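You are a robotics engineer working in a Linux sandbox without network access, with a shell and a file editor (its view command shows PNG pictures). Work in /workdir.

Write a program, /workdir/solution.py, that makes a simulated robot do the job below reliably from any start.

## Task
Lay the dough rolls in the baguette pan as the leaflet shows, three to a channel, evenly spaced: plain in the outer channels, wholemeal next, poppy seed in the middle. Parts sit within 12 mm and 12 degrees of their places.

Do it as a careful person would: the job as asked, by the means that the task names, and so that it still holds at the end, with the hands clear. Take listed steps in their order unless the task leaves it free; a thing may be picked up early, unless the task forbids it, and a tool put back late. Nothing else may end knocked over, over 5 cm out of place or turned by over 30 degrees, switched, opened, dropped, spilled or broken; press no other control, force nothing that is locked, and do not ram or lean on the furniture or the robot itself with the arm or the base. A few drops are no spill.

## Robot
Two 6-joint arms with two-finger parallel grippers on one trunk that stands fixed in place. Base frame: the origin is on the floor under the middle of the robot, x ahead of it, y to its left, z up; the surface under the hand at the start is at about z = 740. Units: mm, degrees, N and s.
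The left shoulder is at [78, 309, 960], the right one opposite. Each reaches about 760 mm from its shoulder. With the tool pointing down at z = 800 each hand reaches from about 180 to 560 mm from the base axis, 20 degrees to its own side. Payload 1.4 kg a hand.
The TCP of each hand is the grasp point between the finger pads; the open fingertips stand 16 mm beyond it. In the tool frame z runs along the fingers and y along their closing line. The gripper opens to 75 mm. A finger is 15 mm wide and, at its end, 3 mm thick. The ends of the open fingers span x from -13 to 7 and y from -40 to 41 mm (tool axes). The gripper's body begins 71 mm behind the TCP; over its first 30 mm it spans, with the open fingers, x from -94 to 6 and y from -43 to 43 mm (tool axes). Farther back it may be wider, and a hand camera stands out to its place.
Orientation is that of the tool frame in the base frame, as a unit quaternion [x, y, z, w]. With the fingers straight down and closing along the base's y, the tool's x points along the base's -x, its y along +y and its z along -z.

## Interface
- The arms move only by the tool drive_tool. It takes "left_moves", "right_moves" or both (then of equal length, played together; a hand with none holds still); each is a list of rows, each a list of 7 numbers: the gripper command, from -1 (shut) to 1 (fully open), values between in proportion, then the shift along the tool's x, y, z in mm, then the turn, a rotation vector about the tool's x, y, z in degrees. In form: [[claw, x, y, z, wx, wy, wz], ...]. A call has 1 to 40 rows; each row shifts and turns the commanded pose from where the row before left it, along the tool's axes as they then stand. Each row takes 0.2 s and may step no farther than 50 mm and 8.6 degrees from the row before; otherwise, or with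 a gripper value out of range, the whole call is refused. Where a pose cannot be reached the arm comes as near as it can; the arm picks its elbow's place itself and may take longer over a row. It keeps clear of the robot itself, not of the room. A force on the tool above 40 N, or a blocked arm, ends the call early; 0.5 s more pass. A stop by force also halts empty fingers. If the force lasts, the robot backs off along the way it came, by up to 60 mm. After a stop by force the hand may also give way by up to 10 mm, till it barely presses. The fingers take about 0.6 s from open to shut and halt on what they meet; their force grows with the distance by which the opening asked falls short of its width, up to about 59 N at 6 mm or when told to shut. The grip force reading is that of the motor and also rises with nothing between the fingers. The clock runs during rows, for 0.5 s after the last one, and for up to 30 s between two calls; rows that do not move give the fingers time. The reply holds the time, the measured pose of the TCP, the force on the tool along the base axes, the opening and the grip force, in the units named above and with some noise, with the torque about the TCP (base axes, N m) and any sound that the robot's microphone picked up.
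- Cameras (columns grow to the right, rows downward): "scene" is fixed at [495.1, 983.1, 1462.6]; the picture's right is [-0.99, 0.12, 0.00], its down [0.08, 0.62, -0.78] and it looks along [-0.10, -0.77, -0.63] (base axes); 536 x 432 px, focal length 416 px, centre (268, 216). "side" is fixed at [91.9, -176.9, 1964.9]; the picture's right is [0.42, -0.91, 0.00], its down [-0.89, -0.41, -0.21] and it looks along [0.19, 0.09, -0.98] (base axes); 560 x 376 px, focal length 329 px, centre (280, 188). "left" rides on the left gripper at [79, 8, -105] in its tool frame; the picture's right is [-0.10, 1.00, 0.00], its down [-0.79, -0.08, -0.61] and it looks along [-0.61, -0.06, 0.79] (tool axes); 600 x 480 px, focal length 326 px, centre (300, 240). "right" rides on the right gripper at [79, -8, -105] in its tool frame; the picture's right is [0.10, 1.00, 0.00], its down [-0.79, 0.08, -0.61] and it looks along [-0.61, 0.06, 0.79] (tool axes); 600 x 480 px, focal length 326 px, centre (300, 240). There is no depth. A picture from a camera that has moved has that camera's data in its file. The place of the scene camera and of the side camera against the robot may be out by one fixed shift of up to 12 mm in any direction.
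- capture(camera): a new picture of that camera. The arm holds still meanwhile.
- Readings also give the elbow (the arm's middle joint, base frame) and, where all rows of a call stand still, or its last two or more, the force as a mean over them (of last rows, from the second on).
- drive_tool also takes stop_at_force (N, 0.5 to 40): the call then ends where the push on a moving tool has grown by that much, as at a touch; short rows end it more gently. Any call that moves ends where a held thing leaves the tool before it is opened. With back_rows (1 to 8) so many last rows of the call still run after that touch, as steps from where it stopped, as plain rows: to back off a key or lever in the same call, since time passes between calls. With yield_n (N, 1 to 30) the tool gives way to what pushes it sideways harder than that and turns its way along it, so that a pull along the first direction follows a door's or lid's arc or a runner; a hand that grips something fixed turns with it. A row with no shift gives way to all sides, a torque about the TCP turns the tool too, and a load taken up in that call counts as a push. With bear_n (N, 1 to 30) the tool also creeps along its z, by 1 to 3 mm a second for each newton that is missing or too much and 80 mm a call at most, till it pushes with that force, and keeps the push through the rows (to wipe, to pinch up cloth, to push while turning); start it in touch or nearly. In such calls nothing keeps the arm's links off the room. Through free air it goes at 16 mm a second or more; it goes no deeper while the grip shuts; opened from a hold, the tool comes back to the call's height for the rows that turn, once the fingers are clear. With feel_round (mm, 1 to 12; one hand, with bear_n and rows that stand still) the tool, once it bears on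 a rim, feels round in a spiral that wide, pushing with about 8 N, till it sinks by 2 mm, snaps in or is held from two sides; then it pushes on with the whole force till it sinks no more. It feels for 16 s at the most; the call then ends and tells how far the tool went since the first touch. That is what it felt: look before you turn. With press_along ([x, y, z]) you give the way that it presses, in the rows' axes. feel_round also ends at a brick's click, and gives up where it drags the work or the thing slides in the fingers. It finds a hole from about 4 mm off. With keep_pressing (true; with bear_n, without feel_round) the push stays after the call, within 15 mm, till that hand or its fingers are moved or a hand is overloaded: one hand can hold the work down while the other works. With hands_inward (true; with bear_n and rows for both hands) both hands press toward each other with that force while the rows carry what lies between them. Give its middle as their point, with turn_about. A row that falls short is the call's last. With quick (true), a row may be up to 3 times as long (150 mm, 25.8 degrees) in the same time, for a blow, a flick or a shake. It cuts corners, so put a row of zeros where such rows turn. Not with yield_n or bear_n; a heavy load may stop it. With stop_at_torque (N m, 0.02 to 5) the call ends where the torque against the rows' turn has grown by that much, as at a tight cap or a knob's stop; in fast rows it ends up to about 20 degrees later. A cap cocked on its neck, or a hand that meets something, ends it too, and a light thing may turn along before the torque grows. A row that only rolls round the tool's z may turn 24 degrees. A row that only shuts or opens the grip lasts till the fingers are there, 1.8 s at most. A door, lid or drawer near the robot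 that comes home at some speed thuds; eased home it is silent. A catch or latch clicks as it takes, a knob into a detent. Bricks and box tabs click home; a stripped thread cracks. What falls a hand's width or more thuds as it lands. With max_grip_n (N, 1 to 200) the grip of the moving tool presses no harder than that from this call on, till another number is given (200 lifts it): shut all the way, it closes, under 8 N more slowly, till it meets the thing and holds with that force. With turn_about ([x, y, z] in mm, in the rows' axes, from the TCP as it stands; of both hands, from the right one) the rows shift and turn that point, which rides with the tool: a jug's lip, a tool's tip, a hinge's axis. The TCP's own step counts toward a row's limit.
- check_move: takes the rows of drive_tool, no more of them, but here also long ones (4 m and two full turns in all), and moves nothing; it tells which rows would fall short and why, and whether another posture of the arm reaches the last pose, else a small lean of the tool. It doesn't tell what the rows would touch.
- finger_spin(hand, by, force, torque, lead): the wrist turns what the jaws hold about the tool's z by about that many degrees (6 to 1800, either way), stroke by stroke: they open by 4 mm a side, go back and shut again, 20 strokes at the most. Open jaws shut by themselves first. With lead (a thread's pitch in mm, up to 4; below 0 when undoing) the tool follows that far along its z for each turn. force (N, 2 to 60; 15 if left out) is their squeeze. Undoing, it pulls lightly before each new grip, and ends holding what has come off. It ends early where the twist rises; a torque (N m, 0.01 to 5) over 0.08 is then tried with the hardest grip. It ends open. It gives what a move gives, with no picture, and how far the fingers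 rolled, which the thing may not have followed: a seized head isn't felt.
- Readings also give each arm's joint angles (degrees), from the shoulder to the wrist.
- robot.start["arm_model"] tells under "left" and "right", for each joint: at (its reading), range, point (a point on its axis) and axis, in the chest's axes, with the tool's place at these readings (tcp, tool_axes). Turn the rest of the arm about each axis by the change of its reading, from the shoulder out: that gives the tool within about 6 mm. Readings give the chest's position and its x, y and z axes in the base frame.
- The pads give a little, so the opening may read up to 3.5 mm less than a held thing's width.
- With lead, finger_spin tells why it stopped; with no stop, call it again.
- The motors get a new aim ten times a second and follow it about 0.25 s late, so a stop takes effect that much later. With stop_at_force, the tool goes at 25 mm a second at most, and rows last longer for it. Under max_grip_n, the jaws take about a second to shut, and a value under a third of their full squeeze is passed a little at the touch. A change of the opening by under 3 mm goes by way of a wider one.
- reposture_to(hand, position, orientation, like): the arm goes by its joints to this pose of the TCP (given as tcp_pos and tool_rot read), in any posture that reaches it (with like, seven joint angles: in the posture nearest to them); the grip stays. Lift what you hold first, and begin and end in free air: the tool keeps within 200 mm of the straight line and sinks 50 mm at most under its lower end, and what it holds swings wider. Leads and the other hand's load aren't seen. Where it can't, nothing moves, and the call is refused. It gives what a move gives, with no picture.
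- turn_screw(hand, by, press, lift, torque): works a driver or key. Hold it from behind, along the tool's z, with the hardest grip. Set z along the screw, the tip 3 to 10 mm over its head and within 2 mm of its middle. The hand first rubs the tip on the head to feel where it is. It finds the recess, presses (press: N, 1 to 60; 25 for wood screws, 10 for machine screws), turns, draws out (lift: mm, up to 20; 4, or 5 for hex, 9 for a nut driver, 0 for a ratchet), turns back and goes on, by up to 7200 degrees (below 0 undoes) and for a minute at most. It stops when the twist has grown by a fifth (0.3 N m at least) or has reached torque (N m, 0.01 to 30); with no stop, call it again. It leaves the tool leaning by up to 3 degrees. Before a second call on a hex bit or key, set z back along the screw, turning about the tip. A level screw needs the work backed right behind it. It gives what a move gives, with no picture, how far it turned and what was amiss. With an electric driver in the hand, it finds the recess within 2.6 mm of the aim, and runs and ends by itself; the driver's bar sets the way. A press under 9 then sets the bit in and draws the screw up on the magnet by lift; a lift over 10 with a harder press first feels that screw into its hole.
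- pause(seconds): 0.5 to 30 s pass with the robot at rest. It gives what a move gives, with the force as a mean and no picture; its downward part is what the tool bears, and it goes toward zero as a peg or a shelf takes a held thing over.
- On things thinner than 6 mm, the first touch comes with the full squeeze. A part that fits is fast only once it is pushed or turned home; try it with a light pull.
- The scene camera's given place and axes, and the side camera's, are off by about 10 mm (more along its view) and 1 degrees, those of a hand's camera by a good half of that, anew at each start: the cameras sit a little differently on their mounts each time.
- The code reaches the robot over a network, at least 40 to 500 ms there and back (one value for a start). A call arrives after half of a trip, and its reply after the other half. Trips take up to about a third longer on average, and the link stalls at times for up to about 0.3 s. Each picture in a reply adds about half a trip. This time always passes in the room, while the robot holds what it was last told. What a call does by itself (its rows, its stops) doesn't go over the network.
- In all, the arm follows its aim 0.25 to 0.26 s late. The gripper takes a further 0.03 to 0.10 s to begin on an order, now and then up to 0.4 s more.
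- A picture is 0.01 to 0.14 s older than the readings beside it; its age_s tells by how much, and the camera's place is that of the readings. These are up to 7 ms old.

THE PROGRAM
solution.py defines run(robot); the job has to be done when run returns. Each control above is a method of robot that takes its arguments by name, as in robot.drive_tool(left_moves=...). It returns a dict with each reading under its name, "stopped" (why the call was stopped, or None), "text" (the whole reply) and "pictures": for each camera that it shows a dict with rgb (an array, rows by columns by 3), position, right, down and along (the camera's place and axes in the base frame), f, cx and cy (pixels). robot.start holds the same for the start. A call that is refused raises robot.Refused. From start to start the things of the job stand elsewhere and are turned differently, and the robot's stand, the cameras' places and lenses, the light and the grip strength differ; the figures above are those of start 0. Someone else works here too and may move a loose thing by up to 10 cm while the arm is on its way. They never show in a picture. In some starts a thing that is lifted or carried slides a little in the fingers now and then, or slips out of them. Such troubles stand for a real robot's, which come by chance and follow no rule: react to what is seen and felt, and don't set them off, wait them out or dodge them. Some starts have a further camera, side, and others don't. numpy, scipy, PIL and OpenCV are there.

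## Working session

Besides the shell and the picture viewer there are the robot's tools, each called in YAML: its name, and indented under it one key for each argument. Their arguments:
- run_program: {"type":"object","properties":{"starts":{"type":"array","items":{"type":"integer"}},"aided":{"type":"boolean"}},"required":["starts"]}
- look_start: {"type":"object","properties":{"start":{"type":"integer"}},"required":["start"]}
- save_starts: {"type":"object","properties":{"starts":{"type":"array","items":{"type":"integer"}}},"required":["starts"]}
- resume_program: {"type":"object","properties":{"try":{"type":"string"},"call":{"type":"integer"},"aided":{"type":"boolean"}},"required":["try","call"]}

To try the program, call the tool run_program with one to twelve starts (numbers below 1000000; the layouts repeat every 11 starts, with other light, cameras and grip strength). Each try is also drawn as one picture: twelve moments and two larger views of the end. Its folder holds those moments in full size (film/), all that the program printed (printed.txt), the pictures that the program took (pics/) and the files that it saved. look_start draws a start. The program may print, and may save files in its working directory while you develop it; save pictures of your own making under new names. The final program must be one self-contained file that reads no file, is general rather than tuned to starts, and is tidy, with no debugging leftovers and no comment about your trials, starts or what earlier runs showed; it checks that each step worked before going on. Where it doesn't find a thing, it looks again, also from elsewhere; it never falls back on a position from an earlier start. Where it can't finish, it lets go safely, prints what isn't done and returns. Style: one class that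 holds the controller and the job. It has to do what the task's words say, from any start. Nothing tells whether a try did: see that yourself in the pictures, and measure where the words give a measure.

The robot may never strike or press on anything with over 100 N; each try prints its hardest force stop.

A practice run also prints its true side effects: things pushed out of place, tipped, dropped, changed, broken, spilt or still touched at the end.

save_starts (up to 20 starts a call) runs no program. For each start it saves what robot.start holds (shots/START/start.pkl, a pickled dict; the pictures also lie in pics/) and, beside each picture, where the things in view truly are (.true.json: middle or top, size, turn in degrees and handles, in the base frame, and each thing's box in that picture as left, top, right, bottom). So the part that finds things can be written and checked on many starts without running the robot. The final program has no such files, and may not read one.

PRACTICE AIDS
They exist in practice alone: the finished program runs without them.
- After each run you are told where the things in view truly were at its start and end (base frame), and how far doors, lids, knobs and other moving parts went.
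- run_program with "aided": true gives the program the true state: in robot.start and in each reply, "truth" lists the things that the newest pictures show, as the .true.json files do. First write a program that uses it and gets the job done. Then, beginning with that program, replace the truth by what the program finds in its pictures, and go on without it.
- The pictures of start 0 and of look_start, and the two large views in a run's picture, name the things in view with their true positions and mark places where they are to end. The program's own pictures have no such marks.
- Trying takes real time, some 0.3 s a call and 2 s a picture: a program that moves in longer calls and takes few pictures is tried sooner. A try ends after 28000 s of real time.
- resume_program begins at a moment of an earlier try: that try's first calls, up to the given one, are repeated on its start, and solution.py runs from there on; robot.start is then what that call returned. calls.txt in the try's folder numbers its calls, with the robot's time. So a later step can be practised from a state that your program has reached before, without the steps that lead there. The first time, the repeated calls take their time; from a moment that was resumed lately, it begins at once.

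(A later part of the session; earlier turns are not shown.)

```bash
cd /workdir && cat src/plan.py src/c1.py src/c5.py
```

```text
# ---- Shapes and costs for planning.

HOVER, GRIP_FORCE, OPENING = 75.0, 12.0, 9.0
# How far the fingertips go below a roll's axis. Only the shallow grip lets it touch down in a channel before they do.
SHALLOW, DEEP = -1.2, 4.0
HANDY_X, HANDY_REACH, TOW, NEAREST_CHANNEL, MOST_SLIDE = 405.0, 640.0, 80.0, 212.0, 31.0
UPRIGHT_GAP, PAD_GIVE, TIP_POINTS = 30.8, 2.5, 24
PARK = np.array([55, -10, 95, 80, 0, 0]) * DEG
# Where a hand first looks from: swing, reach and height of the wrist's line, outward tilt, tool roll, finger gap.
STATIONS = [(20, 330, 1020, 8, 100, 75), (5, 310, 1030, 8, 0, 20), (-22, 400, 1000, 12, -105, 75),
            (0, 370, 1020, 12, -85, 45), (25, 400, 1000, 12, -60, 75), (15, 500, 980, 15, 10, 20)]


def station(hand, swing, reach, height, tilt, roll):
    side = SIDES[hand]
    return (shift(SHOULDER[X], side * SHOULDER[Y], height) @ spin(Z, side * swing * DEG) @ shift(reach)
            @ spin(Y, np.pi - tilt * DEG) @ spin(Z, side * roll * DEG) @ shift(TOOL[X]))


def postures(rng, count=24000):
    """Random postures with the hand camera above the table."""
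    joints = rng.uniform([-65, -30, 36, 110, -45, -105], [65, 85, 140, 200, 45, 105], (count, 6)) * DEG
    joints[:, 3] -= joints[:, 1] + joints[:, 2]
    height = forward("left", joints)[:, Z, 3]
    return joints[(joint_margin(joints) > 4 * DEG) & (height > 795) & (height < 1050)]


def gripper_points(gaps):
    """Points all over the hand at each gap, from the fingertips back: x, y, z and the room that each one needs."""
    points = []
    for z in (16, 12, 8, 3, -2, -8, -14, -20, -28, -36, -44, -52):
        front, back, thick = (np.interp(-z, -FINGER[:, 0], column) for column in FINGER.T[1:])
        for share in np.linspace(0, 1, 3 if z > -20 else 5):
            outer = thick + share * min(0, 2 - thick / 2)
            points += [[front + share * (back - front), side * out, z, side / 2]
                       for side in (1, -1) for out in ([outer, 0] if z > 10 else [outer])]
    points += [[x, side * 27, z, side / 2] for x, side, z in grid(np.linspace(-94, 6, 6), [1, -1], [-101, -57])]
    wrist = carry(spin(Z, np.arange(8) * np.pi / 4), grid([42], [0], [-140, -200, -260])).reshape(-1, 3) - [TOOL[X], 0, 0]
    fixed = np.r_[gripper_body(0), wrist, grid([66, 92], span(20, 3), [-120, -91])]
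    x, y, z, follows = np.r_[points, np.c_[fixed, np.zeros(len(fixed))]].T
    needs = np.interp(-z, [-16, -8, 10, 57], [0, 0.5, 2.5, 4])
    return np.stack(np.broadcast_arrays(x, y + np.multiply.outer(gaps, follows), z, needs), -1)


def fingertips(gaps):
    return gripper_points(gaps)[..., :TIP_POINTS, :]


def off_platform(points):
    return np.maximum(PLATFORM[0] - points, points - PLATFORM[1]).max(-1)


def room_above(heights, poses, points):
    """How much room the points, at each pose, have beyond what they need."""
    places = carry(poses, points[..., :3])
    return (places[..., Z] - height_at(heights, places) - points[..., 3]).min(-1)


def slant_cost(poses):
    """The cost of a tool that leans across the roll or is pitched along it."""
    lean, pitch = (np.arcsin(np.clip(poses[..., Z, axis], -1, 1)) / DEG for axis in (Y, X))
    return np.where(poses[..., Z, Z] < -0.45, (lean / 16) ** 2 + (pitch / 22) ** 2, np.inf)


def stretch_cost(joints):
    """The cost of an arm so straight that it wavers."""
    return 30 * ramp(joints[..., ELBOW], STEADY_ELBOW + DEG, JOINT_LOW[ELBOW])


def strain_cost(joints):
    margin = joint_margin(joints) / DEG
    return np.where(margin > 2.0, 6 / np.maximum(margin, 1) + stretch_cost(joints), np.inf)


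def chances(belief):
    weights = np.exp(belief - belief.max())
    return weights / weights.sum()


def chance_near(belief, tilt, within):
    return chances(belief)[np.abs(wrapped(TILTS - tilt)) <= within].sum()


def righting_cost(belief, turns):
    """How much work a roll will still be after it is laid down turned by these angles about its axis."""
    tilts = np.abs(wrapped(np.add.outer(turns, TILTS))) / DEG
    return (12 * ramp(tilts, 6, 24) + tilts / 4) @ chances(belief)


def facing_cost(belief, turns, spots):
    """For each spot and turn, the cost of a flat side that is left facing the robot.

    A roll has to be seen and taken from the side opposite its flat one to be set upright."""
    tilts = wrapped(np.add.outer(turns, TILTS))
    facing = ramp(-np.multiply.outer(spots[:, X, Y], np.sign(tilts)), 0, 0.8)
    return 40 * (facing * ramp(np.abs(tilts), 35 * DEG, 60 * DEG)) @ chances(belief)


def settled(belief, turn, lean):
    """The belief about a roll's tilt after it has been turned by an angle and let go by fingers with this lean."""
    tilts = wrapped(TILTS + turn)
    rights_itself = chances(belief) * (1 - ramp(np.abs(tilts), 12 * DEG, 30 * DEG))
    spread = np.exp(-0.5 * (wrapped(TILTS[:, None] - tilts) / (18 * DEG)) ** 2) * ANY_TILT.clip(0.2, 2)[:, None]
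    upright = np.exp(tilt_prior(0, DEG, 0.02))
    after = rights_itself.sum() * upright + (spread / spread.sum(0)) @ (chances(belief) - rights_itself)
    # The flat side is easily taken for one on the opposite side, so a roll that has been turned gets a second look.
    after = after + 0.2 * (abs(wrapped(turn)) > 22 * DEG) * np.roll(after, len(TILTS) // 2)
    return np.log(after + (0.002 + 0.3 * ramp(lean, 0.45, 0.75)) * ANY_TILT / ANY_TILT.sum())


def telling_sides(belief):
    """How much a roll's likely tilts differ in outline when it is seen from each of TILTS, counted from above."""
    reach = (cross_sections(np.zeros(1), TILTS)[:, 0] @ [np.cos(TILTS), np.sin(TILTS)]).max(1).T
    doubt = (reach - (reach @ chances(belief))[:, None]) ** 2 @ chances(belief)
    return np.sqrt(doubt + np.roll(doubt, len(TILTS) // 2))


def spreads(mm, degrees):
    return np.r_[np.broadcast_to(mm, 3), np.broadcast_to(degrees, 3) * DEG]


def joint_loads(joints):
    """The pull of gravity on each joint, about 1 with the arm stretched out level."""
    _, shoulder, elbow, wrist, yaw, roll = np.moveaxis(joints, -1, 0)
    hand = np.sin(shoulder + elbow + wrist) * np.cos(yaw)
    fore = 0.7 * np.sin(shoulder + elbow - 0.24) + 0.3 * hand
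    return np.stack([0 * yaw, 0.5 * np.sin(shoulder) + 0.5 * fore, fore, hand, np.sin(yaw), 0 * roll], -1)


def joint_play(joints):
    """How far friction holds each joint behind its aim."""
    return JOINT_PLAY + LOADED_PLAY * np.abs(joint_loads(joints))


def joint_errors(joints, errors):
    return errors[..., OFFSET, :] + errors[..., FLEX, :] * joint_loads(joints) + errors[..., DRIFT, :]


def foot_error(hand, errors):
    shoulder = SHOULDER * [1, SIDES[hand], 1]
    return shift(*shoulder) @ pose_from(errors[..., FOOT, :]) @ shift(*-shoulder)


def true_tool(hand, joints, errors):
    return foot_error(hand, errors) @ forward(hand, joints + joint_errors(joints, errors))


# An arm's errors: its joints' offsets, their flex under load, what changes with posture, how the whole arm
# stands, and how the camera sits on its mount.
OFFSET, FLEX, DRIFT, FOOT, MOUNT = range(5)
ARM_MEANS = np.array([[0] * 6, [0, 0.65, 0.6, 0.85, -0.7, 0], [0] * 6, [0, 0, 0, 0, -0.8, 0], [0] * 6]) * DEG
ARM_SPREADS = np.array([np.array([0.8, 1.6, 1.2, 2.1, 2.1, 2.4]) * DEG, np.array([0.01, 0.9, 0.7, 0.5, 0.3, 0.01]) * DEG,
                        np.array([0.22, 0.2, 0.28, 0.3, 0.24, 0.28]) * DEG, spreads([11, 3, 2], [0.2, 0.9, 0.25]),
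                        spreads(5.0, 0.5)])
# A perturbation of each of them in turn, after a first row of none.
NUDGES = np.eye(ARM_SPREADS.size + 1)[:, 1:].reshape(-1, *ARM_SPREADS.shape) * 1e-4
RIGHTING_TRIES, MOST_TRIES, MOST_LOOKS, MOST_SEARCHES, MOST_STEPS = 10, 14, 5, 40, 260
EDGE_NOISE = {"pan": 2.0, "board": 2.5, "fingers": 4.0, "poppy": 1.8, "plain": 1.2, "wholemeal": 1.2}


class Baker:
    """Both arms' controller, and the job of filling the pan."""

    def __init__(self, robot):
        self.robot = robot
        self.reply = robot.start
        self.rng = np.random.default_rng(0)
        self.mean, self.cov, self.free_blocks = np.zeros((0, 6)), np.zeros((0, 0)), []
        self.pan, self.leaflet, self.boards, self.rolls = None, None, {}, []
        self.lost, self.unseen, self.searches, self.last_view = [], np.ones(len(SPOTS)), 0, None
        self.arms = {}
        for hand in SIDES:
            joints = read_joints(hand, robot.start)
            self.arms[hand] = SimpleNamespace(
                aim=joints, heading=np.zeros(6), gap=75.0, held=None, slips=0, seen_at=joints,
                mount=np.linalg.inv(read_pose(hand, robot.start)) @ view_of(robot.start["pictures"][hand]).eye,
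                blocks=list(map(self.new_block, ARM_MEANS, ARM_SPREADS)))
            self.arms[hand].fingers = SimpleNamespace(kind="fingers", block=self.arms[hand].blocks[MOUNT])
            self.trust_readings(hand)
            self.arms[hand].open_view = self.view_from(hand, robot.start["pictures"][hand])

    # ---- What is known: one joint Gaussian over the arms' errors and the poses of all things, six numbers a block.

    def new_block(self, values, spread):
        if not self.free_blocks:
            self.free_blocks.append(len(self.mean))
            self.mean, self.cov = np.pad(self.mean, ((0, 1), (0, 0))), np.pad(self.cov, (0, 6))
        block = self.free_blocks.pop()
        self.set_block(block, values, spread)
        return block

    def set_block(self, block, values, spread):
        index = np.arange(6) + 6 * block
        self.mean[block] = values
        self.cov[index], self.cov[:, index] = 0, 0
        self.cov[index, index] = np.asarray(spread) ** 2

    def new_thing(self, kind, values, spread, **more):
        return SimpleNamespace(kind=kind, pieces=pieces_of(kind), block=self.new_block(values, spread), **more)

    def forget(self, thing):
        self.rolls = without(self.rolls, [thing])
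        self.free_blocks.append(thing.block)

    def spread_of(self, thing):
        return np.sqrt(np.diag(self.cov)).reshape(-1, 6)[thing.block]

    def pose_of(self, thing):
        return pose_from(self.mean[thing.block])

    def level_pose(self, roll):
        return pose_from(self.mean[roll.block] * [1, 1, 1, 1, 1, 0])

    def observe(self, rows, values, spread):
        """Takes in that these linear functions of the state have about these values."""
        gain = self.cov @ rows.T @ np.linalg.inv(rows @ self.cov @ rows.T + np.diag(np.square(spread)))
        self.mean = self.mean + (gain @ (values - rows @ self.mean.ravel())).reshape(-1, 6)
        self.cov = self.cov - gain @ rows @ self.cov

    def entries(self, block, entries=range(6)):
        return np.eye(self.mean.size)[6 * block + np.array(entries)]

    def trust_readings(self, hand):
        """Takes in that the tool's position reads right on average over the table."""
        blocks = self.arms[hand].blocks
        joints = inverse(hand, station(hand, *grid([-35, 0, 35], [250, 450]).T, 850, 0, 0))
        misses = (true_tool(hand, joints, self.mean[blocks] + NUDGES[:, None]) - forward(hand, joints))[..., :3, 3].mean(1)
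        rows = (misses[1:] - misses[0]).T / 1e-4 @ np.concatenate([self.entries(block) for block in blocks])
        self.observe(rows, rows @ self.mean.ravel() - misses[0], [1.5] * 3)

    def tool(self, hand, joints=None):
        """Where the tool truly is, now or at other readings of the joints."""
        joints = read_joints(hand, self.reply) if joints is None else joints
        return true_tool(hand, joints, self.mean[self.arms[hand].blocks])

    def joints_for(self, hand, pose):
        """What the joints have to read for the tool to be truly at a pose."""
        errors = self.mean[self.arms[hand].blocks]
        joints = inverse(hand, np.linalg.inv(foot_error(hand, errors)) @ pose)
        return joints - joint_errors(joints - joint_errors(joints, errors), errors)

    def drift(self, hand, joints):
        """Forgets the part of the joints' errors that changes from posture to posture."""
        arm = self.arms[hand]
        moved = np.abs(joints - arm.seen_at)
        keep = np.exp(-moved / (20 * DEG) - moved.max() / (90 * DEG) - 0.03)
        index = np.arange(6) + 6 * arm.blocks[DRIFT]
        self.mean[arm.blocks[DRIFT]] *= keep
        self.cov[index] *= keep[:, None]
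        self.cov[:, index] *= keep
        self.cov[index, index] += ARM_SPREADS[DRIFT] ** 2 * (1 - keep ** 2)
        arm.seen_at = joints

    def heights(self, rolls=()):
        """The height map of the table with the pan, the leaflet behind it, the boards and these rolls."""
        heights, pan = np.full(MAP_SHAPE, TABLE, np.float32), self.pose_of(self.pan)
        stamp(heights, pan, PAN_HALF, lambda x, y: pan_guard(x))
        stamp(heights, self.leaflet @ shift(150), (150, LEAFLET_HALF),
              lambda x, y: np.minimum((x + 150) * LEAFLET_SLOPE, LEAFLET_TOP))
        for board in self.boards.values():
            stamp(heights, self.pose_of(board), BOARD_HALF, lambda x, y: BOARD_TOP)
        for roll in rolls:
            stamp(heights, self.level_pose(roll), (ROLL_HALF, ROLL_WIDE), roll_top)
        return heights

    # ---- Planning.

    def places(self):
        """The places in the pan, in the leaflet's order: channel by channel, from the far side."""
        pan = self.pose_of(self.pan)
        return [SimpleNamespace(number=number, channel=channel, along=along, kind=RECIPE[channel],
                                pose=pan @ shift((2 - channel) * CHANNEL, along, PAN_FLOOR + ROLL_FLAT) @ spin(Z, np.pi / 2))
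                for number, (channel, along) in enumerate(product(range(len(RECIPE)), PLACES_ALONG))]

    def sits_in(self, roll, place, lenient):
        along, across, up, yaw, pitch, _ = values_of(np.linalg.inv(place.pose) @ self.level_pose(roll))
        slack = 1.4 if lenient or roll.tries >= 3 else 1.05
        return (roll.kind == place.kind and np.linalg.norm([along, across, up]) < 8 * slack
                and np.hypot(wrapped(yaw, np.pi), pitch) < 8 * slack * DEG
                and chance_near(roll.belief, 0, 12.5 * DEG) > 0.5)

    def still_to_do(self, lenient=False):
        """The rolls that are not in a place, and the places without their roll."""
        rolls, places = self.lying(), []
        for place in self.places():
            there = [roll for roll in rolls if self.sits_in(roll, place, lenient)][:1]
            rolls = without(rolls, there)
            places += [] if there else [place]
        return rolls, places

    def grips_on(self, hand, roll, heights, depth):
        """The ways to take hold of a roll that the arm can reach: tool poses in the roll's level frame, with costs."""
        along, pitch, lean, flip = grid(np.r_[span(48, 9), -55, 55, -61, 61], span(64, 17) * DEG, span(60, 31) * DEG,
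                                        [0, np.pi]).T
        level, gaps = self.level_pose(roll), 2 * ROLL_WIDE * girth(along)
        poses = shift(along) @ spin(X, lean) @ pointing_down(flip, 0, pitch) @ shift(z=depth - FINGERTIP)
        lack = np.maximum(-room_above(heights, level @ poses, fingertips(gaps - PAD_GIVE)), 0)
        shallower = lack / np.maximum(-(level @ poses)[:, Z, Z], 0.1)
        poses = poses @ shift(z=-shallower)
        joints = self.joints_for(hand, level @ poses)
        costs = (slant_cost(level @ poses) + strain_cost(joints) + (along / 24) ** 2 + (shallower / 2.5) ** 2
                 + self.rng.uniform(0, 1.5 * roll.tries + 0.01, len(along)))
        keep = np.isfinite(costs) & (depth - shallower > SHALLOW - 0.6)
        return SimpleNamespace(poses=poses[keep], costs=costs[keep], gaps=gaps[keep], depths=depth - shallower[keep])

    def way_in(self, hand, poses, gaps, heights, slides=0.0):
        """The cost of coming down along the fingers to so far above each pose; infinite where there is no room."""
        way, points = poses[:, None] @ shift(z=[0, -12, -26, -45, -HOVER]), gripper_points(np.reshape(gaps, (-1, 1)))
        way[..., Z, 3] = np.maximum(way[..., Z, 3], (poses[:, Z, 3] + slides)[:, None])
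        joints = self.joints_for(hand, way)
        reachable, joints = joint_margin(joints).min(1) > DEG, np.nan_to_num(joints)
        rooms, guard = room_above(heights, self.tool(hand, joints), points), self.body_room(hand, joints, points).min(1)
        # On its way the hand may sag by a centimetre.
        costs = (8 * ramp(guard, 10, 0) ** 2 + stretch_cost(joints).mean(1)
                 + 20 * ramp(rooms[:, 2:].min(1), 16, 2))
        return np.where(reachable & (np.minimum(rooms.min(1), guard) > -0.5), costs, np.inf)

    def best_release(self, hand, holds, gap, targets, costs, heights):
        """The cheapest way to let go of a roll, held in one of these ways, at one of these targets."""
        hold, target = np.nonzero(np.isfinite(costs))
        poses = targets[target] @ holds[hold]
        costs = costs[hold, target] + slant_cost(poses)
        order = np.argsort(costs)[:6000]
        costs[order] += strain_cost(self.joints_for(hand, poses[order]))
        order = order[np.argsort(costs[order])]
        best, tips = None, fingertips(gap)
        for chunk in np.array_split(order, np.arange(50, 900, 50))[:-1]:
            chunk = chunk[costs[chunk] < (best.cost if best else np.inf)]
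            if not len(chunk):
                break
            drops = np.maximum(-room_above(heights, poses[chunk], tips), 0)
            ways = self.way_in(hand, shift(z=drops + 1 + OPENING / 2) @ poses[chunk], gap + OPENING, heights)
            # Let go above the ground by leaning fingers, a roll runs down the lower one.
            leaning = ramp(np.abs(poses[chunk, Z, Y]), 0.3, 0.6)
            totals = np.where(drops < 11, costs[chunk] + ways + (drops / 4) ** 2 + drops * (0.25 + 6 * leaning), np.inf)
            i = totals.argmin()
            if totals[i] < (best.cost if best else np.inf):
                best = SimpleNamespace(cost=totals[i], hold=hold[chunk[i]], target=target[chunk[i]],
                                       pose=shift(z=drops[i]) @ poses[chunk[i]])
        return best

    def targets_for(self, hand, roll, place, holds):
        """Poses for a roll in a place, or on this hand's board if there is none, and their costs for each hold."""
        if place:
            flip, tilt = grid([0, np.pi], span(6, 9) * DEG).T
            targets = place.pose @ spin(Z, flip) @ spin(X, tilt)
            poses = targets @ holds[:, None]
            # The lower of two leaning fingers keeps the roll up on one flank, from where it will roll back a little.
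            lean, facing = poses[..., X, Z] / DEG, -poses[..., Y, X] * (np.sign(place.along) or SIDES[hand])
            return targets, ((targets[:, X, Z] / DEG - 0.3 * lean) / 1.5) ** 2 + (lean / 4.5) ** 2 + 2 * (facing < 0)
        board = self.pose_of(self.boards[hand])
        x, yaw = grid(span(BOARD_HALF[X] - 45, 27), np.arange(12) * np.pi / 6).T
        spots = board @ shift(x, 0, BOARD_TOP + ROLL_FLAT + 1) @ spin(Z, yaw)
        free = np.min([roll_gap(spots, self.pose_of(other)) for other in self.lying(but=roll)] + [x * 0 + 70], axis=0)
        fits = (free > 16) & (np.abs(x) + ROLL_HALF * np.abs(np.cos(yaw)) < BOARD_HALF[X] - 30)
        costs = np.where(fits, ((70 - free) / 20) ** 2 + ((spots[:, X, 3] - HANDY_X) / 70) ** 2 + np.sin(yaw) ** 2, np.inf)
        tilts = TILTS[::2]
        turns = tilts - TILTS[roll.belief.argmax()]
        costs = costs[:, None] + righting_cost(roll.belief, turns) + facing_cost(roll.belief, turns, spots)
        best = np.argsort(costs, axis=0)[:12]
        targets = (spots[best] @ spin(X, tilts)).reshape(-1, 4, 4)
        return targets, np.tile(np.take_along_axis(costs, best, 0).ravel(), (len(holds), 1))

    def plan(self, roll, place=None, tow=None):
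        """The cheapest way to take a roll to a place, to tow it by a given shift, or else to take it to the board."""
        hand = self.nearer_hand(self.pose_of(roll), *([place.pose] if place else []))
        heights, level, tilt = self.obstacles(self.lying(but=roll)), self.level_pose(roll), self.mean[roll.block, TILT]
        depth = SHALLOW + 1.5 * roll.slips + 0.7 * min(self.arms[hand].slips, 3)
        grips = self.grips_on(hand, roll, heights, min(depth, DEEP) if place else DEEP)
        holds, ground = spin(X, -tilt) @ grips.poses, self.obstacles([])
        if place:
            fitting = (np.abs(grips.poses[:, X, 3]) < 45) & (np.abs(holds[:, Z, Y]) < 0.62)
            outlook = np.where(fitting, slant_cost(holds) + (holds[:, Z, Y] / DEG / 7) ** 2, np.inf)
        elif tow is None:
            turns = span(96, 25) * DEG
            outlook = slant_cost(spin(X, turns)[:, None] @ grips.poses) + righting_cost(roll.belief, turns)[:, None]
            outlook = np.where(np.abs(grips.poses[:, X, 3]) < 50, outlook.min(0), np.inf)
        else:
            outlook = np.zeros(len(holds))
        order, best = np.argsort(grips.costs + outlook)[:1500], None
        for chunk in np.array_split(order, np.arange(40, len(order), 40)):
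            chunk = chunk[grips.costs[chunk] + outlook[chunk] < (best.cost - 1 if best else np.inf)]
            if not len(chunk):
                break
            for spare, extra in ((19, 0), (11, 2)):
                gaps, poses = grips.gaps[chunk] + spare, level @ grips.poses[chunk]
                # Open fingers may come to stand on a channel's flanks or, leaning, on the ground; they slide as they shut.
                most = 8 if self.in_pan(roll) else 11 * ramp(np.abs(poses[:, Z, Y]), 0.15, 0.5)
                slides = np.clip(-room_above(ground, poses, fingertips(gaps)), 0, most)
                ways = self.way_in(hand, poses, gaps, heights, slides) + slides / 4
                clear = np.isfinite(ways)
                if not clear.any():
                    continue
                targets, costs = (self.targets_for(hand, roll, place, holds[chunk[clear]]) if tow is None
                                  else ((tow @ self.pose_of(roll))[None], 0))
                costs = costs + (grips.costs[chunk] + ways + extra)[clear, None]
                release = self.best_release(hand, holds[chunk[clear]], 34, targets, costs, heights)
                if release and (not best or release.cost < best.cost):
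                    i = np.flatnonzero(clear)[release.hold]
                    best = SimpleNamespace(hand=hand, roll=roll, place=place, tow=tow, cost=release.cost, gap=gaps[i], release=release.pose,
                                           grip=grips.poses[chunk[i]], depth=grips.depths[chunk[i]], slide=slides[i])
                if clear.all():
                    break
        return best

    def plan_tow(self, roll):
        """A plan to draw a roll nearer, if it lies far out and the way is free."""
        pose = self.pose_of(roll)
        way = (SHOULDER * [1, SIDES[self.nearer_hand(pose)], 1] - pose[:3, 3])[:2]
        tow = shift(*TOW * way / np.linalg.norm(way), BOARD_TOP)
        free = all(roll_gap(tow @ pose, self.pose_of(other)) > 12 for other in self.lying(but=roll))
        return self.plan(roll, tow=tow) if free and np.linalg.norm(way) > HANDY_REACH else None

    def tilt_known(self, roll):
        """Whether a roll's tilt is sure enough; less will do for one that is in hand or has been handled often."""
        sure = np.interp(roll.tries, [3, 8], [0.92, 0.4]) - 0.12 * bool(without([roll], self.lying()))
        return chance_near(roll.belief, TILTS[roll.belief.argmax()], 9 * DEG) > sure or roll.tries >= RIGHTING_TRIES

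    def ready(self, roll):
        """Whether a roll is known to lie near enough to upright to go straight into the pan."""
        return self.tilt_known(roll) and abs(TILTS[roll.belief.argmax()]) < 20 * DEG

    def pairings(self, rolls, places):
        """Which roll goes to which place: each hand on its own side, awkward rolls last, far ones first."""
        costs = np.full((len(rolls), len(places)), 1e6)
        for i, roll in enumerate(rolls):
            start = self.pose_of(roll)
            shoulder = SHOULDER * [1, SIDES[self.nearer_hand(start)], 1]
            haste = start[X, 3] / 500 - 3 * (not self.ready(roll) or start[X, 3] > 690) - roll.tries / 2
            for j, place in enumerate(places):
                stretch = max(np.linalg.norm((place.pose[:3, 3] - shoulder)[:2]) - 500, 0)
                if roll.kind == place.kind:
                    costs[i, j] = (((place.pose - start)[Y, 3] / 100) ** 2 + (stretch / 60) ** 2
                                   + (haste + 40) * place.channel - 50 * (roll_gap(start, place.pose) < -10))
        pairs = [(rolls[i], places[j]) for i, j in zip(*linear_sum_assignment(costs)) if costs[i, j] < 1e6]
        return sorted(pairs, key=lambda pair: pair[1].number)

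    def step_for(self, roll, place):
        """The next step in getting a roll to a place: a plan, a roll to study, or None."""
        for other in self.lying(but=roll):
            if roll_gap(place.pose, self.pose_of(other)) < 0 or lies_on(self.pose_of(other), self.pose_of(roll)):
                return self.plan(other) if other.tries < MOST_TRIES else None
        handy = not self.in_pan(roll) and self.mean[roll.block, X] < HANDY_REACH and self.rest_of(roll)[2]
        if not self.tilt_known(roll) and roll.looks < (MOST_LOOKS if handy else 1):
            return SimpleNamespace(roll=roll, hand=None)
        plans = [self.plan(roll, place)] if self.ready(roll) else [None]
        # A roll that can only be taken at a slant is better laid on the middle of the board first.
        awkward = not roll.tries and abs(self.mean[roll.block, X] - HANDY_X) > 190
        if (not plans[0] or plans[0].cost > (9 if awkward else 22)) and not (self.ready(roll) and roll.restings >= 2):
            plans.append(self.plan(roll) or self.plan_tow(roll))
            if all(plans):
                plans[1].cost += 25 * bool(roll.tries) - 8 * awkward
        return min(filter(None, plans), key=lambda plan: plan.cost, default=None)

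    def next_step(self):
        """The next thing to do for the rolls that are known, or None."""
        for roll in self.rolls:
            if roll.doubted and roll.looks < MOST_LOOKS:
                return SimpleNamespace(roll=roll, hand=None)
        rolls, places = self.still_to_do()
        pairs = self.pairings([roll for roll in rolls if roll.tries < MOST_TRIES], places)
        steps = (self.step_for(*pair) for pair in pairs)
        studies = (SimpleNamespace(roll=roll, hand=None) for roll, _ in pairs if roll.looks < MOST_LOOKS)
        return next(filter(None, steps), None) or next(studies, None)
```

```bash
cd /workdir && cat src/c3.py src/c6.py
```

```text
    # ---- Moving.

    def send(self, hand, rows):
        """Plays rows; False if they were cut short. The grip is limited only for a roll, as that slows the fingers."""
        force = GRIP_FORCE if self.arms[hand].held or self.arms[hand].gap == 0 else 200
        for first in range(0, len(rows), 40):
            self.reply = self.robot.drive_tool(**{hand + "_moves": rows[first:first + 40]}, max_grip_n=force)
            halted = SIDES if self.reply["stopped"] else [hand] * ("out of reach" in self.reply["text"])
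            for name in halted:
                self.stay(name)
            if halted:
                return False
        return True

    def stay(self, hand):
        """Makes the arm's present pose its aim, which is not known after rows that were cut short."""
        self.arms[hand].aim = read_joints(hand, self.reply)
        position, orientation, like = (list(self.reply[f"{hand}_{name}"])
                                       for name in ("tcp_pos", "tool_rot", "joint angles"))
        with suppress(self.robot.Refused):
            self.reply = self.robot.reposture_to(hand=hand, position=position, orientation=orientation, like=like)

    def drive(self, hand, goals, stride=45.0, rest=2):
        """Moves through these readings of the joints, aiming each joint ahead by what its friction holds it back."""
        if joint_margin(np.array(goals)).min() < 0:
            return False
        arm, now = self.arms[hand], read_joints(hand, self.reply)
        path, lead = [arm.aim], arm.aim - now
        for goal in goals:
            way, play = goal - now, joint_play(goal)
            goes_on = (lead * np.sign(way) > 0.6 * play) & (np.abs(lead) < 1.5 * play) & (np.abs(way).max() < 15 * DEG)
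            stays = (np.abs(way) < 0.06 * DEG) & (np.abs(lead) < 1.5 * play)
            lead = np.where(goes_on | stays, lead, play * np.sign(way) * (0.8 + 0.2 * ramp(np.abs(way), 0, DEG)))
            path.append(goal + lead)
            now, arm.heading = goal, np.where(stays, arm.heading, np.sign(way))
        return self.aim_along(hand, path, stride, rest)

    def aim_along(self, hand, path, stride, rest=2):
        claw, self.arms[hand].aim = self.arms[hand].gap / 37.5 - 1, path[-1]
        rest += 6 * (np.array(path)[:, ELBOW].min() < STEADY_ELBOW)
        return self.send(hand, rows_along(hand, path, claw, stride) + [[claw, 0, 0, 0, 0, 0, 0]] * rest)

    def set_gap(self, hand, gap):
        self.arms[hand].gap = gap
        self.send(hand, [[gap / 37.5 - 1, 0, 0, 0, 0, 0, 0]] * 2)
        return self.reply[hand + "_finger_gap"]

    def line(self, hand, pose, stride=20.0):
        """Moves the tool straight to a pose."""
        start = self.tool(hand)
        count = int(np.linalg.norm(pose[:3, 3] - start[:3, 3]) / 20) + 1
        goals = self.joints_for(hand, np.array([blend(start, pose, (i + 1) / count) for i in range(count)]))
        return self.drive(hand, goals, stride)

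    def miss(self, hand, pose):
        return np.linalg.norm(self.tool(hand)[:3, 3] - pose[:3, 3])

    def trim(self, hand, pose):
        """Makes up for a small miss. The elbow, being inexact, stays; other joints turn back only for a real gain."""
        arm, now = self.arms[hand], read_joints(hand, self.reply)
        effects = (self.tool(hand, now + DEG * np.eye(6)) - self.tool(hand))[:, :3, 3].T
        miss, options = (pose - self.tool(hand))[:3, 3], []
        for swing, shoulder, wrist in product((0, 1), repeat=3):
            used = effects * [swing, shoulder, 0, wrist, 0, 0]
            step = np.linalg.solve(used.T @ used + 0.6 * np.eye(6), used.T @ miss)
            slack = 1.6 * joint_play(now) / DEG * np.sign(step) * (step * arm.heading < 0)
            cost = np.sum((miss - used @ step) ** 2) + 0.6 * step @ step + np.sum((0.08 * effects * slack) ** 2)
            options.append((cost, step + slack))
        step = min(options, key=lambda option: option[0])[1]
        arm.heading = np.where(step, np.sign(step), arm.heading)
        return self.aim_along(hand, [arm.aim, arm.aim + step * DEG], 10)

    def ease_to(self, hand, pose, slide=0.0, short=7.0):
        """Comes down to a pose along the fingers; whether it got there, or at most so much short of it.

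        With a slide, the fingers touch down so far above the pose and stay pressing lightly."""
        end, (x, y, z, *_) = shift(z=slide) @ pose, step_between(pose, self.tool(hand))
        if np.hypot(x, y) > 7:
            self.line(hand, pose @ shift(z=min(z, -30)))
        if not (self.line(hand, pose @ shift(z=-9 - slide), 14) and self.line(hand, shift(z=-3 * (slide > 1)) @ pose, 8)):
            return False
        if slide > 1:
            end[Z, 3] = min(end[Z, 3], self.tool(hand)[Z, 3])
        for _ in range(3):
            if 1.6 + slide / 2 < self.miss(hand, end) < 16 and not self.trim(hand, end):
                return False
        return self.miss(hand, end) < 9 and step_between(end, self.tool(hand))[Z] > -short

    def back_off(self, hand):
        """Draws the hand back along its fingers, or straight up where that is out of reach."""
        tool = self.tool(hand)
        for pose in (tool @ shift(z=-HOVER), shift(z=HOVER) @ tool, tool @ shift(z=-HOVER / 2)):
            if joint_margin(self.joints_for(hand, pose)) > 0:
                return self.line(hand, pose)
        return False

    def obstacles(self, rolls, width=3):
        return cv2.dilate(self.heights(rolls), np.ones((width, width)))

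    def body_room(self, hand, joints, points):
        """How much nearer to the robot's body the hand may come at these readings, truly and as its guard sees it."""
        guarded = off_platform(carry(forward(hand, joints), points[..., :3])) - GUARD_MARGIN
        true = off_platform(carry(self.tool(hand, joints), points[..., :3])) - 3
        return np.minimum(np.where(points[..., 3] >= 0, guarded, np.inf), true).min(-1)

    def room(self, hand, joints, points, heights):
        return np.minimum(room_above(heights, self.tool(hand, joints), points), self.body_room(hand, joints, points))

    def hand_points(self, hand):
        arm = self.arms[hand]
        points = gripper_points(max(arm.gap, self.reply[hand + "_finger_gap"]))
        if arm.held:
            skin = carry(self.pose_of(arm.held), roll_skin(span(78, 9))[:, ::8].reshape(-1, 3))
            points = np.r_[points, np.c_[skin, np.full(len(skin), -0.1)]]
        return points

    def travel(self, hand, goal):
        """Goes to a posture by the lowest way that is clear of everything, with the other arm parked."""
        for other in without(SIDES, [hand]):
            self.park(other)
        return self.swing_to(hand, goal)

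    def park(self, hand):
        goal = PARK * [SIDES[hand], 1, 1, 1, 1, 1]
        if np.abs(read_joints(hand, self.reply) - goal).max() > 8 * DEG:
            self.swing_to(hand, goal)

    def swing_to(self, hand, goal):
        now, stride = read_joints(hand, self.reply), 35 if self.arms[hand].held else 48
        if joint_margin(goal) < 0:
            return False
        if self.pan is None:
            return self.drive(hand, [goal], stride)
        heights = self.obstacles(self.lying(), 9)
        points, best = self.hand_points(hand), (-np.inf, None)
        wanted = min(18, self.room(hand, np.array([now, goal]), points, heights).min() - 1)
        middle = inverse(hand, station(hand, 10, 330, 1010, 8, 0))
        ways = [[]] + [[end + share * (middle - end) * [0, 1, 1, 1, 1, 0] for end in (now, goal)]
                       for share in (0.2, 0.4, 0.7, 1.0)]
        for way in ways + [[middle], [ways[-1][0], middle, ways[-1][1]]]:
            path = [now, *way, goal]
            joints = np.concatenate([np.linspace(a, b, 14) for a, b in zip(path, path[1:])])
            room = self.room(hand, joints, points, heights).min()
            best = max(best, (room, path[1:]), key=lambda option: option[0])
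            if room >= wanted:
                break
        return self.drive(hand, best[1], stride, rest=3)

    # ---- Handling rolls.

    def holds(self, hand):
        return 16 < self.reply[hand + "_finger_gap"] < 42

    def carry_out(self, plan):
        hand = plan.hand
        plan.roll.tries += 1
        plan.roll.restings += not plan.place and self.ready(plan.roll) and not self.in_pan(plan.roll)
        if plan.slide:
            self.loosen(self.boards[hand], spreads([3, 1.5, 0], [0.4, 0, 0]))
        if not self.grasp(plan):
            return
        if plan.tow is not None:
            self.line(hand, plan.tow @ self.tool(hand), 10)
            self.let_go(hand)
            return
        self.back_off(hand)
        if self.check_hold(hand):
            self.put(hand, plan.place)

    def grasp(self, plan):
        """Takes hold of a roll; False, with the hand open and clear, if that did not work."""
        hand, roll, arm = plan.hand, plan.roll, self.arms[plan.hand]
        arm.gap = plan.gap

        def beside(back):
            return self.level_pose(roll) @ plan.grip @ shift(z=-back)

        if not self.travel(hand, self.joints_for(hand, beside(HOVER))):
            return self.withdraw(hand)
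        self.look(hand)
        if without([roll], self.rolls):
            return False
        arrived = self.line(hand, beside(32))
        self.look(hand)
        leeway = max(plan.depth + 3.8, plan.slide / 2)
        if without([roll], self.rolls) or not arrived or not self.ease_to(hand, beside(0), plan.slide, leeway):
            return self.withdraw(hand)
        self.set_gap(hand, 0.0)
        if not self.holds(hand):
            roll.slips += 1
            self.set_gap(hand, plan.gap)
            return self.withdraw(hand, roll)
        x, _, z, yaw, pitch, tilt = values_of(np.linalg.inv(self.tool(hand)) @ self.pose_of(roll))
        self.set_block(roll.block, [x, 0, z, np.round(yaw / np.pi) * np.pi, pitch, tilt],
                       spreads([2, 0.5, 2], [2, 4, 0.01]))
        arm.held, arm.first_gap, arm.taken_at = roll, self.reply[hand + "_finger_gap"], self.tool(hand)
        return True

    def withdraw(self, hand, touched=None):
        self.back_off(hand)
        if touched:
            self.loosen(touched, spreads([3, 3, 1], [3, 1, 0]))
        self.look(hand)
        return False

    def loosen(self, thing, spread):
        index = np.arange(6) + 6 * thing.block
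        self.cov[index, index] += spread ** 2

    def check_hold(self, hand):
        """Measures how the roll lies in the fingers; False if it has slipped out."""
        arm = self.arms[hand]
        roll = arm.held
        if self.holds(hand):
            self.loosen(roll, spreads([5, 0.2, 2], [0.5, 6, 0]))
            self.look(hand)
            self.feel_tilt(hand)
            return True
        arm.held, arm.slips, roll.looks, roll.slips = None, arm.slips + 1, 0, roll.slips + 1
        self.lose(roll, self.tool(hand)[:3, 3], False)
        self.set_gap(hand, 75.0)
        self.look(hand, search=True)
        return False

    def feel_tilt(self, hand):
        """Doubts the held roll's tilt if the fingers have closed farther than they should on it."""
        arm, gap = self.arms[hand], self.reply[hand + "_finger_gap"]
        roll, hold = arm.held, np.linalg.inv(self.pose_of(arm.held))
        square = abs(hold[X, 3]) < 16 and abs(hold[Z, Y]) < 0.13
        if square and arm.first_gap < UPRIGHT_GAP and self.tilt_known(roll):
            roll.belief = roll.belief - 12 * (np.abs(wrapped(TILTS - TILTS[roll.belief.argmax()], np.pi)) < 9 * DEG)
            roll.belief = np.maximum(roll.belief, roll.belief.max() - 3)
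        elif gap < max(arm.first_gap - 0.7, UPRIGHT_GAP * square) and self.tilt_known(roll):
            roll.belief = tilt_prior(TILTS[roll.belief.argmax()], 9 * DEG, 0.02)

    def release_plan(self, hand, place):
        """Where to let go of the held roll: in its place, else on the board, else where it was taken from."""
        arm = self.arms[hand]
        holds = np.linalg.inv(self.pose_of(arm.held))[None]
        for goal in (place, None) if place and self.tilt_known(arm.held) else (None,):
            targets, costs = self.targets_for(hand, arm.held, goal and self.places()[goal.number], holds)
            release = self.best_release(hand, holds, self.reply[hand + "_finger_gap"], targets, costs, self.obstacles(self.lying()))
            if release:
                release.place = goal
                return release
        return SimpleNamespace(pose=shift(z=4) @ arm.taken_at, place=None)

    def put(self, hand, place):
        """Lays the held roll down, after a last look from just above at how it lies in the fingers."""
        release, seated = self.release_plan(hand, place), False
        for last_chance in (False, False, False, False, True):
            if self.holds(hand) and self.miss(hand, release.pose @ shift(z=-40)) > 45:
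                self.travel(hand, self.joints_for(hand, release.pose @ shift(z=-HOVER)))
            arrived = self.holds(hand) and self.line(hand, release.pose @ shift(z=-40))
            if not self.check_hold(hand):
                return
            anew = self.release_plan(hand, release.place)
            steady = arrived and np.abs(step_between(release.pose, anew.pose)).max() < 12
            if steady or last_chance:
                gap = self.reply[hand + "_finger_gap"]
                down = self.ease_to(hand, (anew if steady else release).pose)
                seated = down and steady and anew.place and self.seat(hand, anew.pose)
                if down or last_chance or self.reply[hand + "_finger_gap"] < gap - 3:
                    break
                self.suspect(release.pose[:3, 3])
                anew = self.release_plan(hand, None)
            release = anew
            self.back_off(hand)
        self.let_go(hand, seated)

    def seat(self, hand, pose):
        """Rocks the held roll sideways under a light push, so that it sinks to the middle of its channel.

        Let go against one flank, it would roll down that and end up tilted."""
        x, y, _ = self.pose_of(self.pan)[:3, :1] * [0, 3.5, -3.5, 2.5, -2.5, 0]
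        return self.drive(hand, self.joints_for(hand, shift(x, y, -5) @ pose), 4)

    def let_go(self, hand, seated=False):
        """Opens the fingers a little, draws back and looks at how the roll has come to lie."""
        arm = self.arms[hand]
        roll = arm.held
        if not self.holds(hand):
            self.back_off(hand)
            self.check_hold(hand)
            return
        values = values_of(self.tool(hand) @ self.pose_of(roll))
        gap = self.reply[hand + "_finger_gap"]
        if seated:
            self.set_gap(hand, gap + 5)
        arm.gap = gap + OPENING
        self.line(hand, shift(z=3) @ self.tool(hand))
        arm.held, roll.looks = None, 0
        roll.belief = settled(roll.belief, values[TILT] - TILTS[roll.belief.argmax()], abs(self.tool(hand)[Z, Y]))
        self.mean[roll.block] = values
        z, pitch, _ = self.rest_of(roll)
        self.set_block(roll.block, [*values[:2], z, values[YAW], pitch, TILTS[roll.belief.argmax()]],
                       spreads([3, 3, 1], [3, 1.5, 0.01]))
        self.back_off(hand)
        self.look(hand)

    # ---- The job.

    def make_room(self):
        """Slides the pan outward a little if its near channel lies too close under the robot for a hand."""
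        farthest = self.mean[self.pan.block, X] + MOST_SLIDE
        for _ in range(3):
            way = min(NEAREST_CHANNEL - self.places()[-1].pose[X, 3], farthest - self.mean[self.pan.block, X])
            if way > 5:
                self.slide_pan(self.nearer_hand(self.pose_of(self.pan)), way)

    def slide_pan(self, hand, way):
        """Sets the shut fingers into a channel, pushes the pan along by its flank and measures where it has got to."""
        def fingers_at(across, height):
            return (self.pose_of(self.pan) @ shift(across, 0, height + FINGERTIP)
                    @ pointing_down(-SIDES[hand] * np.pi / 2))

        self.arms[hand].gap = 1.0
        if not self.travel(hand, self.joints_for(hand, fingers_at(5, 20 + HOVER))):
            return
        self.look(hand)
        if self.ease_to(hand, fingers_at(5, 17)):
            moved, height = 0.0, 6.0
            for across in np.arange(25, 130, 7):
                pushed = self.drive(hand, [self.joints_for(hand, fingers_at(across, height))], 4)
                x, _, z, _ = np.linalg.inv(self.pose_of(self.pan)) @ self.tool(hand) @ [0, 0, FINGERTIP, 1]
                moved = max(x - z - FLANK_FOOT - FINGER_GIVE, 0)
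                if not pushed or moved > way - 4 or z > PAN_RAIL or abs(self.reply[hand + "_force"][X]) > 25:
                    break
                # The soft arm lets the fingers ride up the flank.
                height = np.clip(height - 0.6 * (z - 18), -12, height)
            self.mean[self.pan.block, X] += moved
            self.drive(hand, [self.joints_for(hand, fingers_at(10, 26))], 8)
            self.loosen(self.pan, spreads([7, 3, 0], [1, 0, 0]))
        self.back_off(hand)
        for name, (*posture, gap) in product(SIDES, STATIONS[1:3]):
            self.arms[name].gap = gap
            self.travel(name, inverse(name, station(name, *posture)))
            self.look(name)

    def inspect(self):
        """Looks at every place in the pan once more."""
        points = np.array([place.pose[:3, 3] for place in self.places()])
        left = np.ones(len(points))
        for _ in range(7):
            if left.max() < 0.5:
                break
            self.look_from_best(lambda view, eyes: self.sight_quality(view, eyes, points, 65) @ left)
            left *= 1 - self.sight_quality(self.last_view, self.last_view.eye, points, 55)

    def fill_pan(self):
        """Looks for missing rolls for a while, does what can be done, and ends after an inspection finds no more."""
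        inspected, patience = False, 8
        for _ in range(MOST_STEPS):
            step = None if patience and not self.all_known() else self.next_step()
            if step and step.hand:
                unseen, inspected = self.unseen.sum(), False
                self.carry_out(step)
                patience = 4 * (self.unseen.sum() > unseen)
            elif step:
                self.study(step.roll)
            elif patience and not self.all_known():
                patience -= 1
                self.seek_rolls()
            elif self.searches < MOST_SEARCHES and not self.all_known():
                for roll in self.lost if self.searches % 8 == 0 else []:
                    self.suspect(roll.last_at)
                self.searches += 1
                self.seek_rolls()
            elif not inspected:
                self.inspect()
                inspected = True
            else:
                break

    def clear_away(self, hand):
        """Lays down a roll that is still in the fingers and takes the hand clear."""
        if self.arms[hand].held:
            self.put(hand, None)
        self.park(hand)

    def run(self):
        troubles = (self.robot.Refused, ArithmeticError, ValueError)
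        try:
            if self.survey():
                self.make_room()
                self.fill_pan()
        except troubles as trouble:
            print("Stopped early:", trouble)
        for hand in sorted(SIDES, key=lambda name: not self.arms[name].held):
            with suppress(*troubles):
                self.clear_away(hand)
        places = self.still_to_do(lenient=True)[1] if self.pan else None
        if places is None:
            print("Not done: the pan was not found.")
        elif places:
            print("Not done: no roll lies right in", ", ".join(
                f"channel {place.channel + 1} at {place.along:.0f} mm" for place in places))
        elif any(roll.tries >= RIGHTING_TRIES for roll in self.rolls):
            print("All rolls lie in their places, but one of them may not be upright.")
        else:
            print("All rolls lie in their places.")


def run(robot):
    Baker(robot).run()
```

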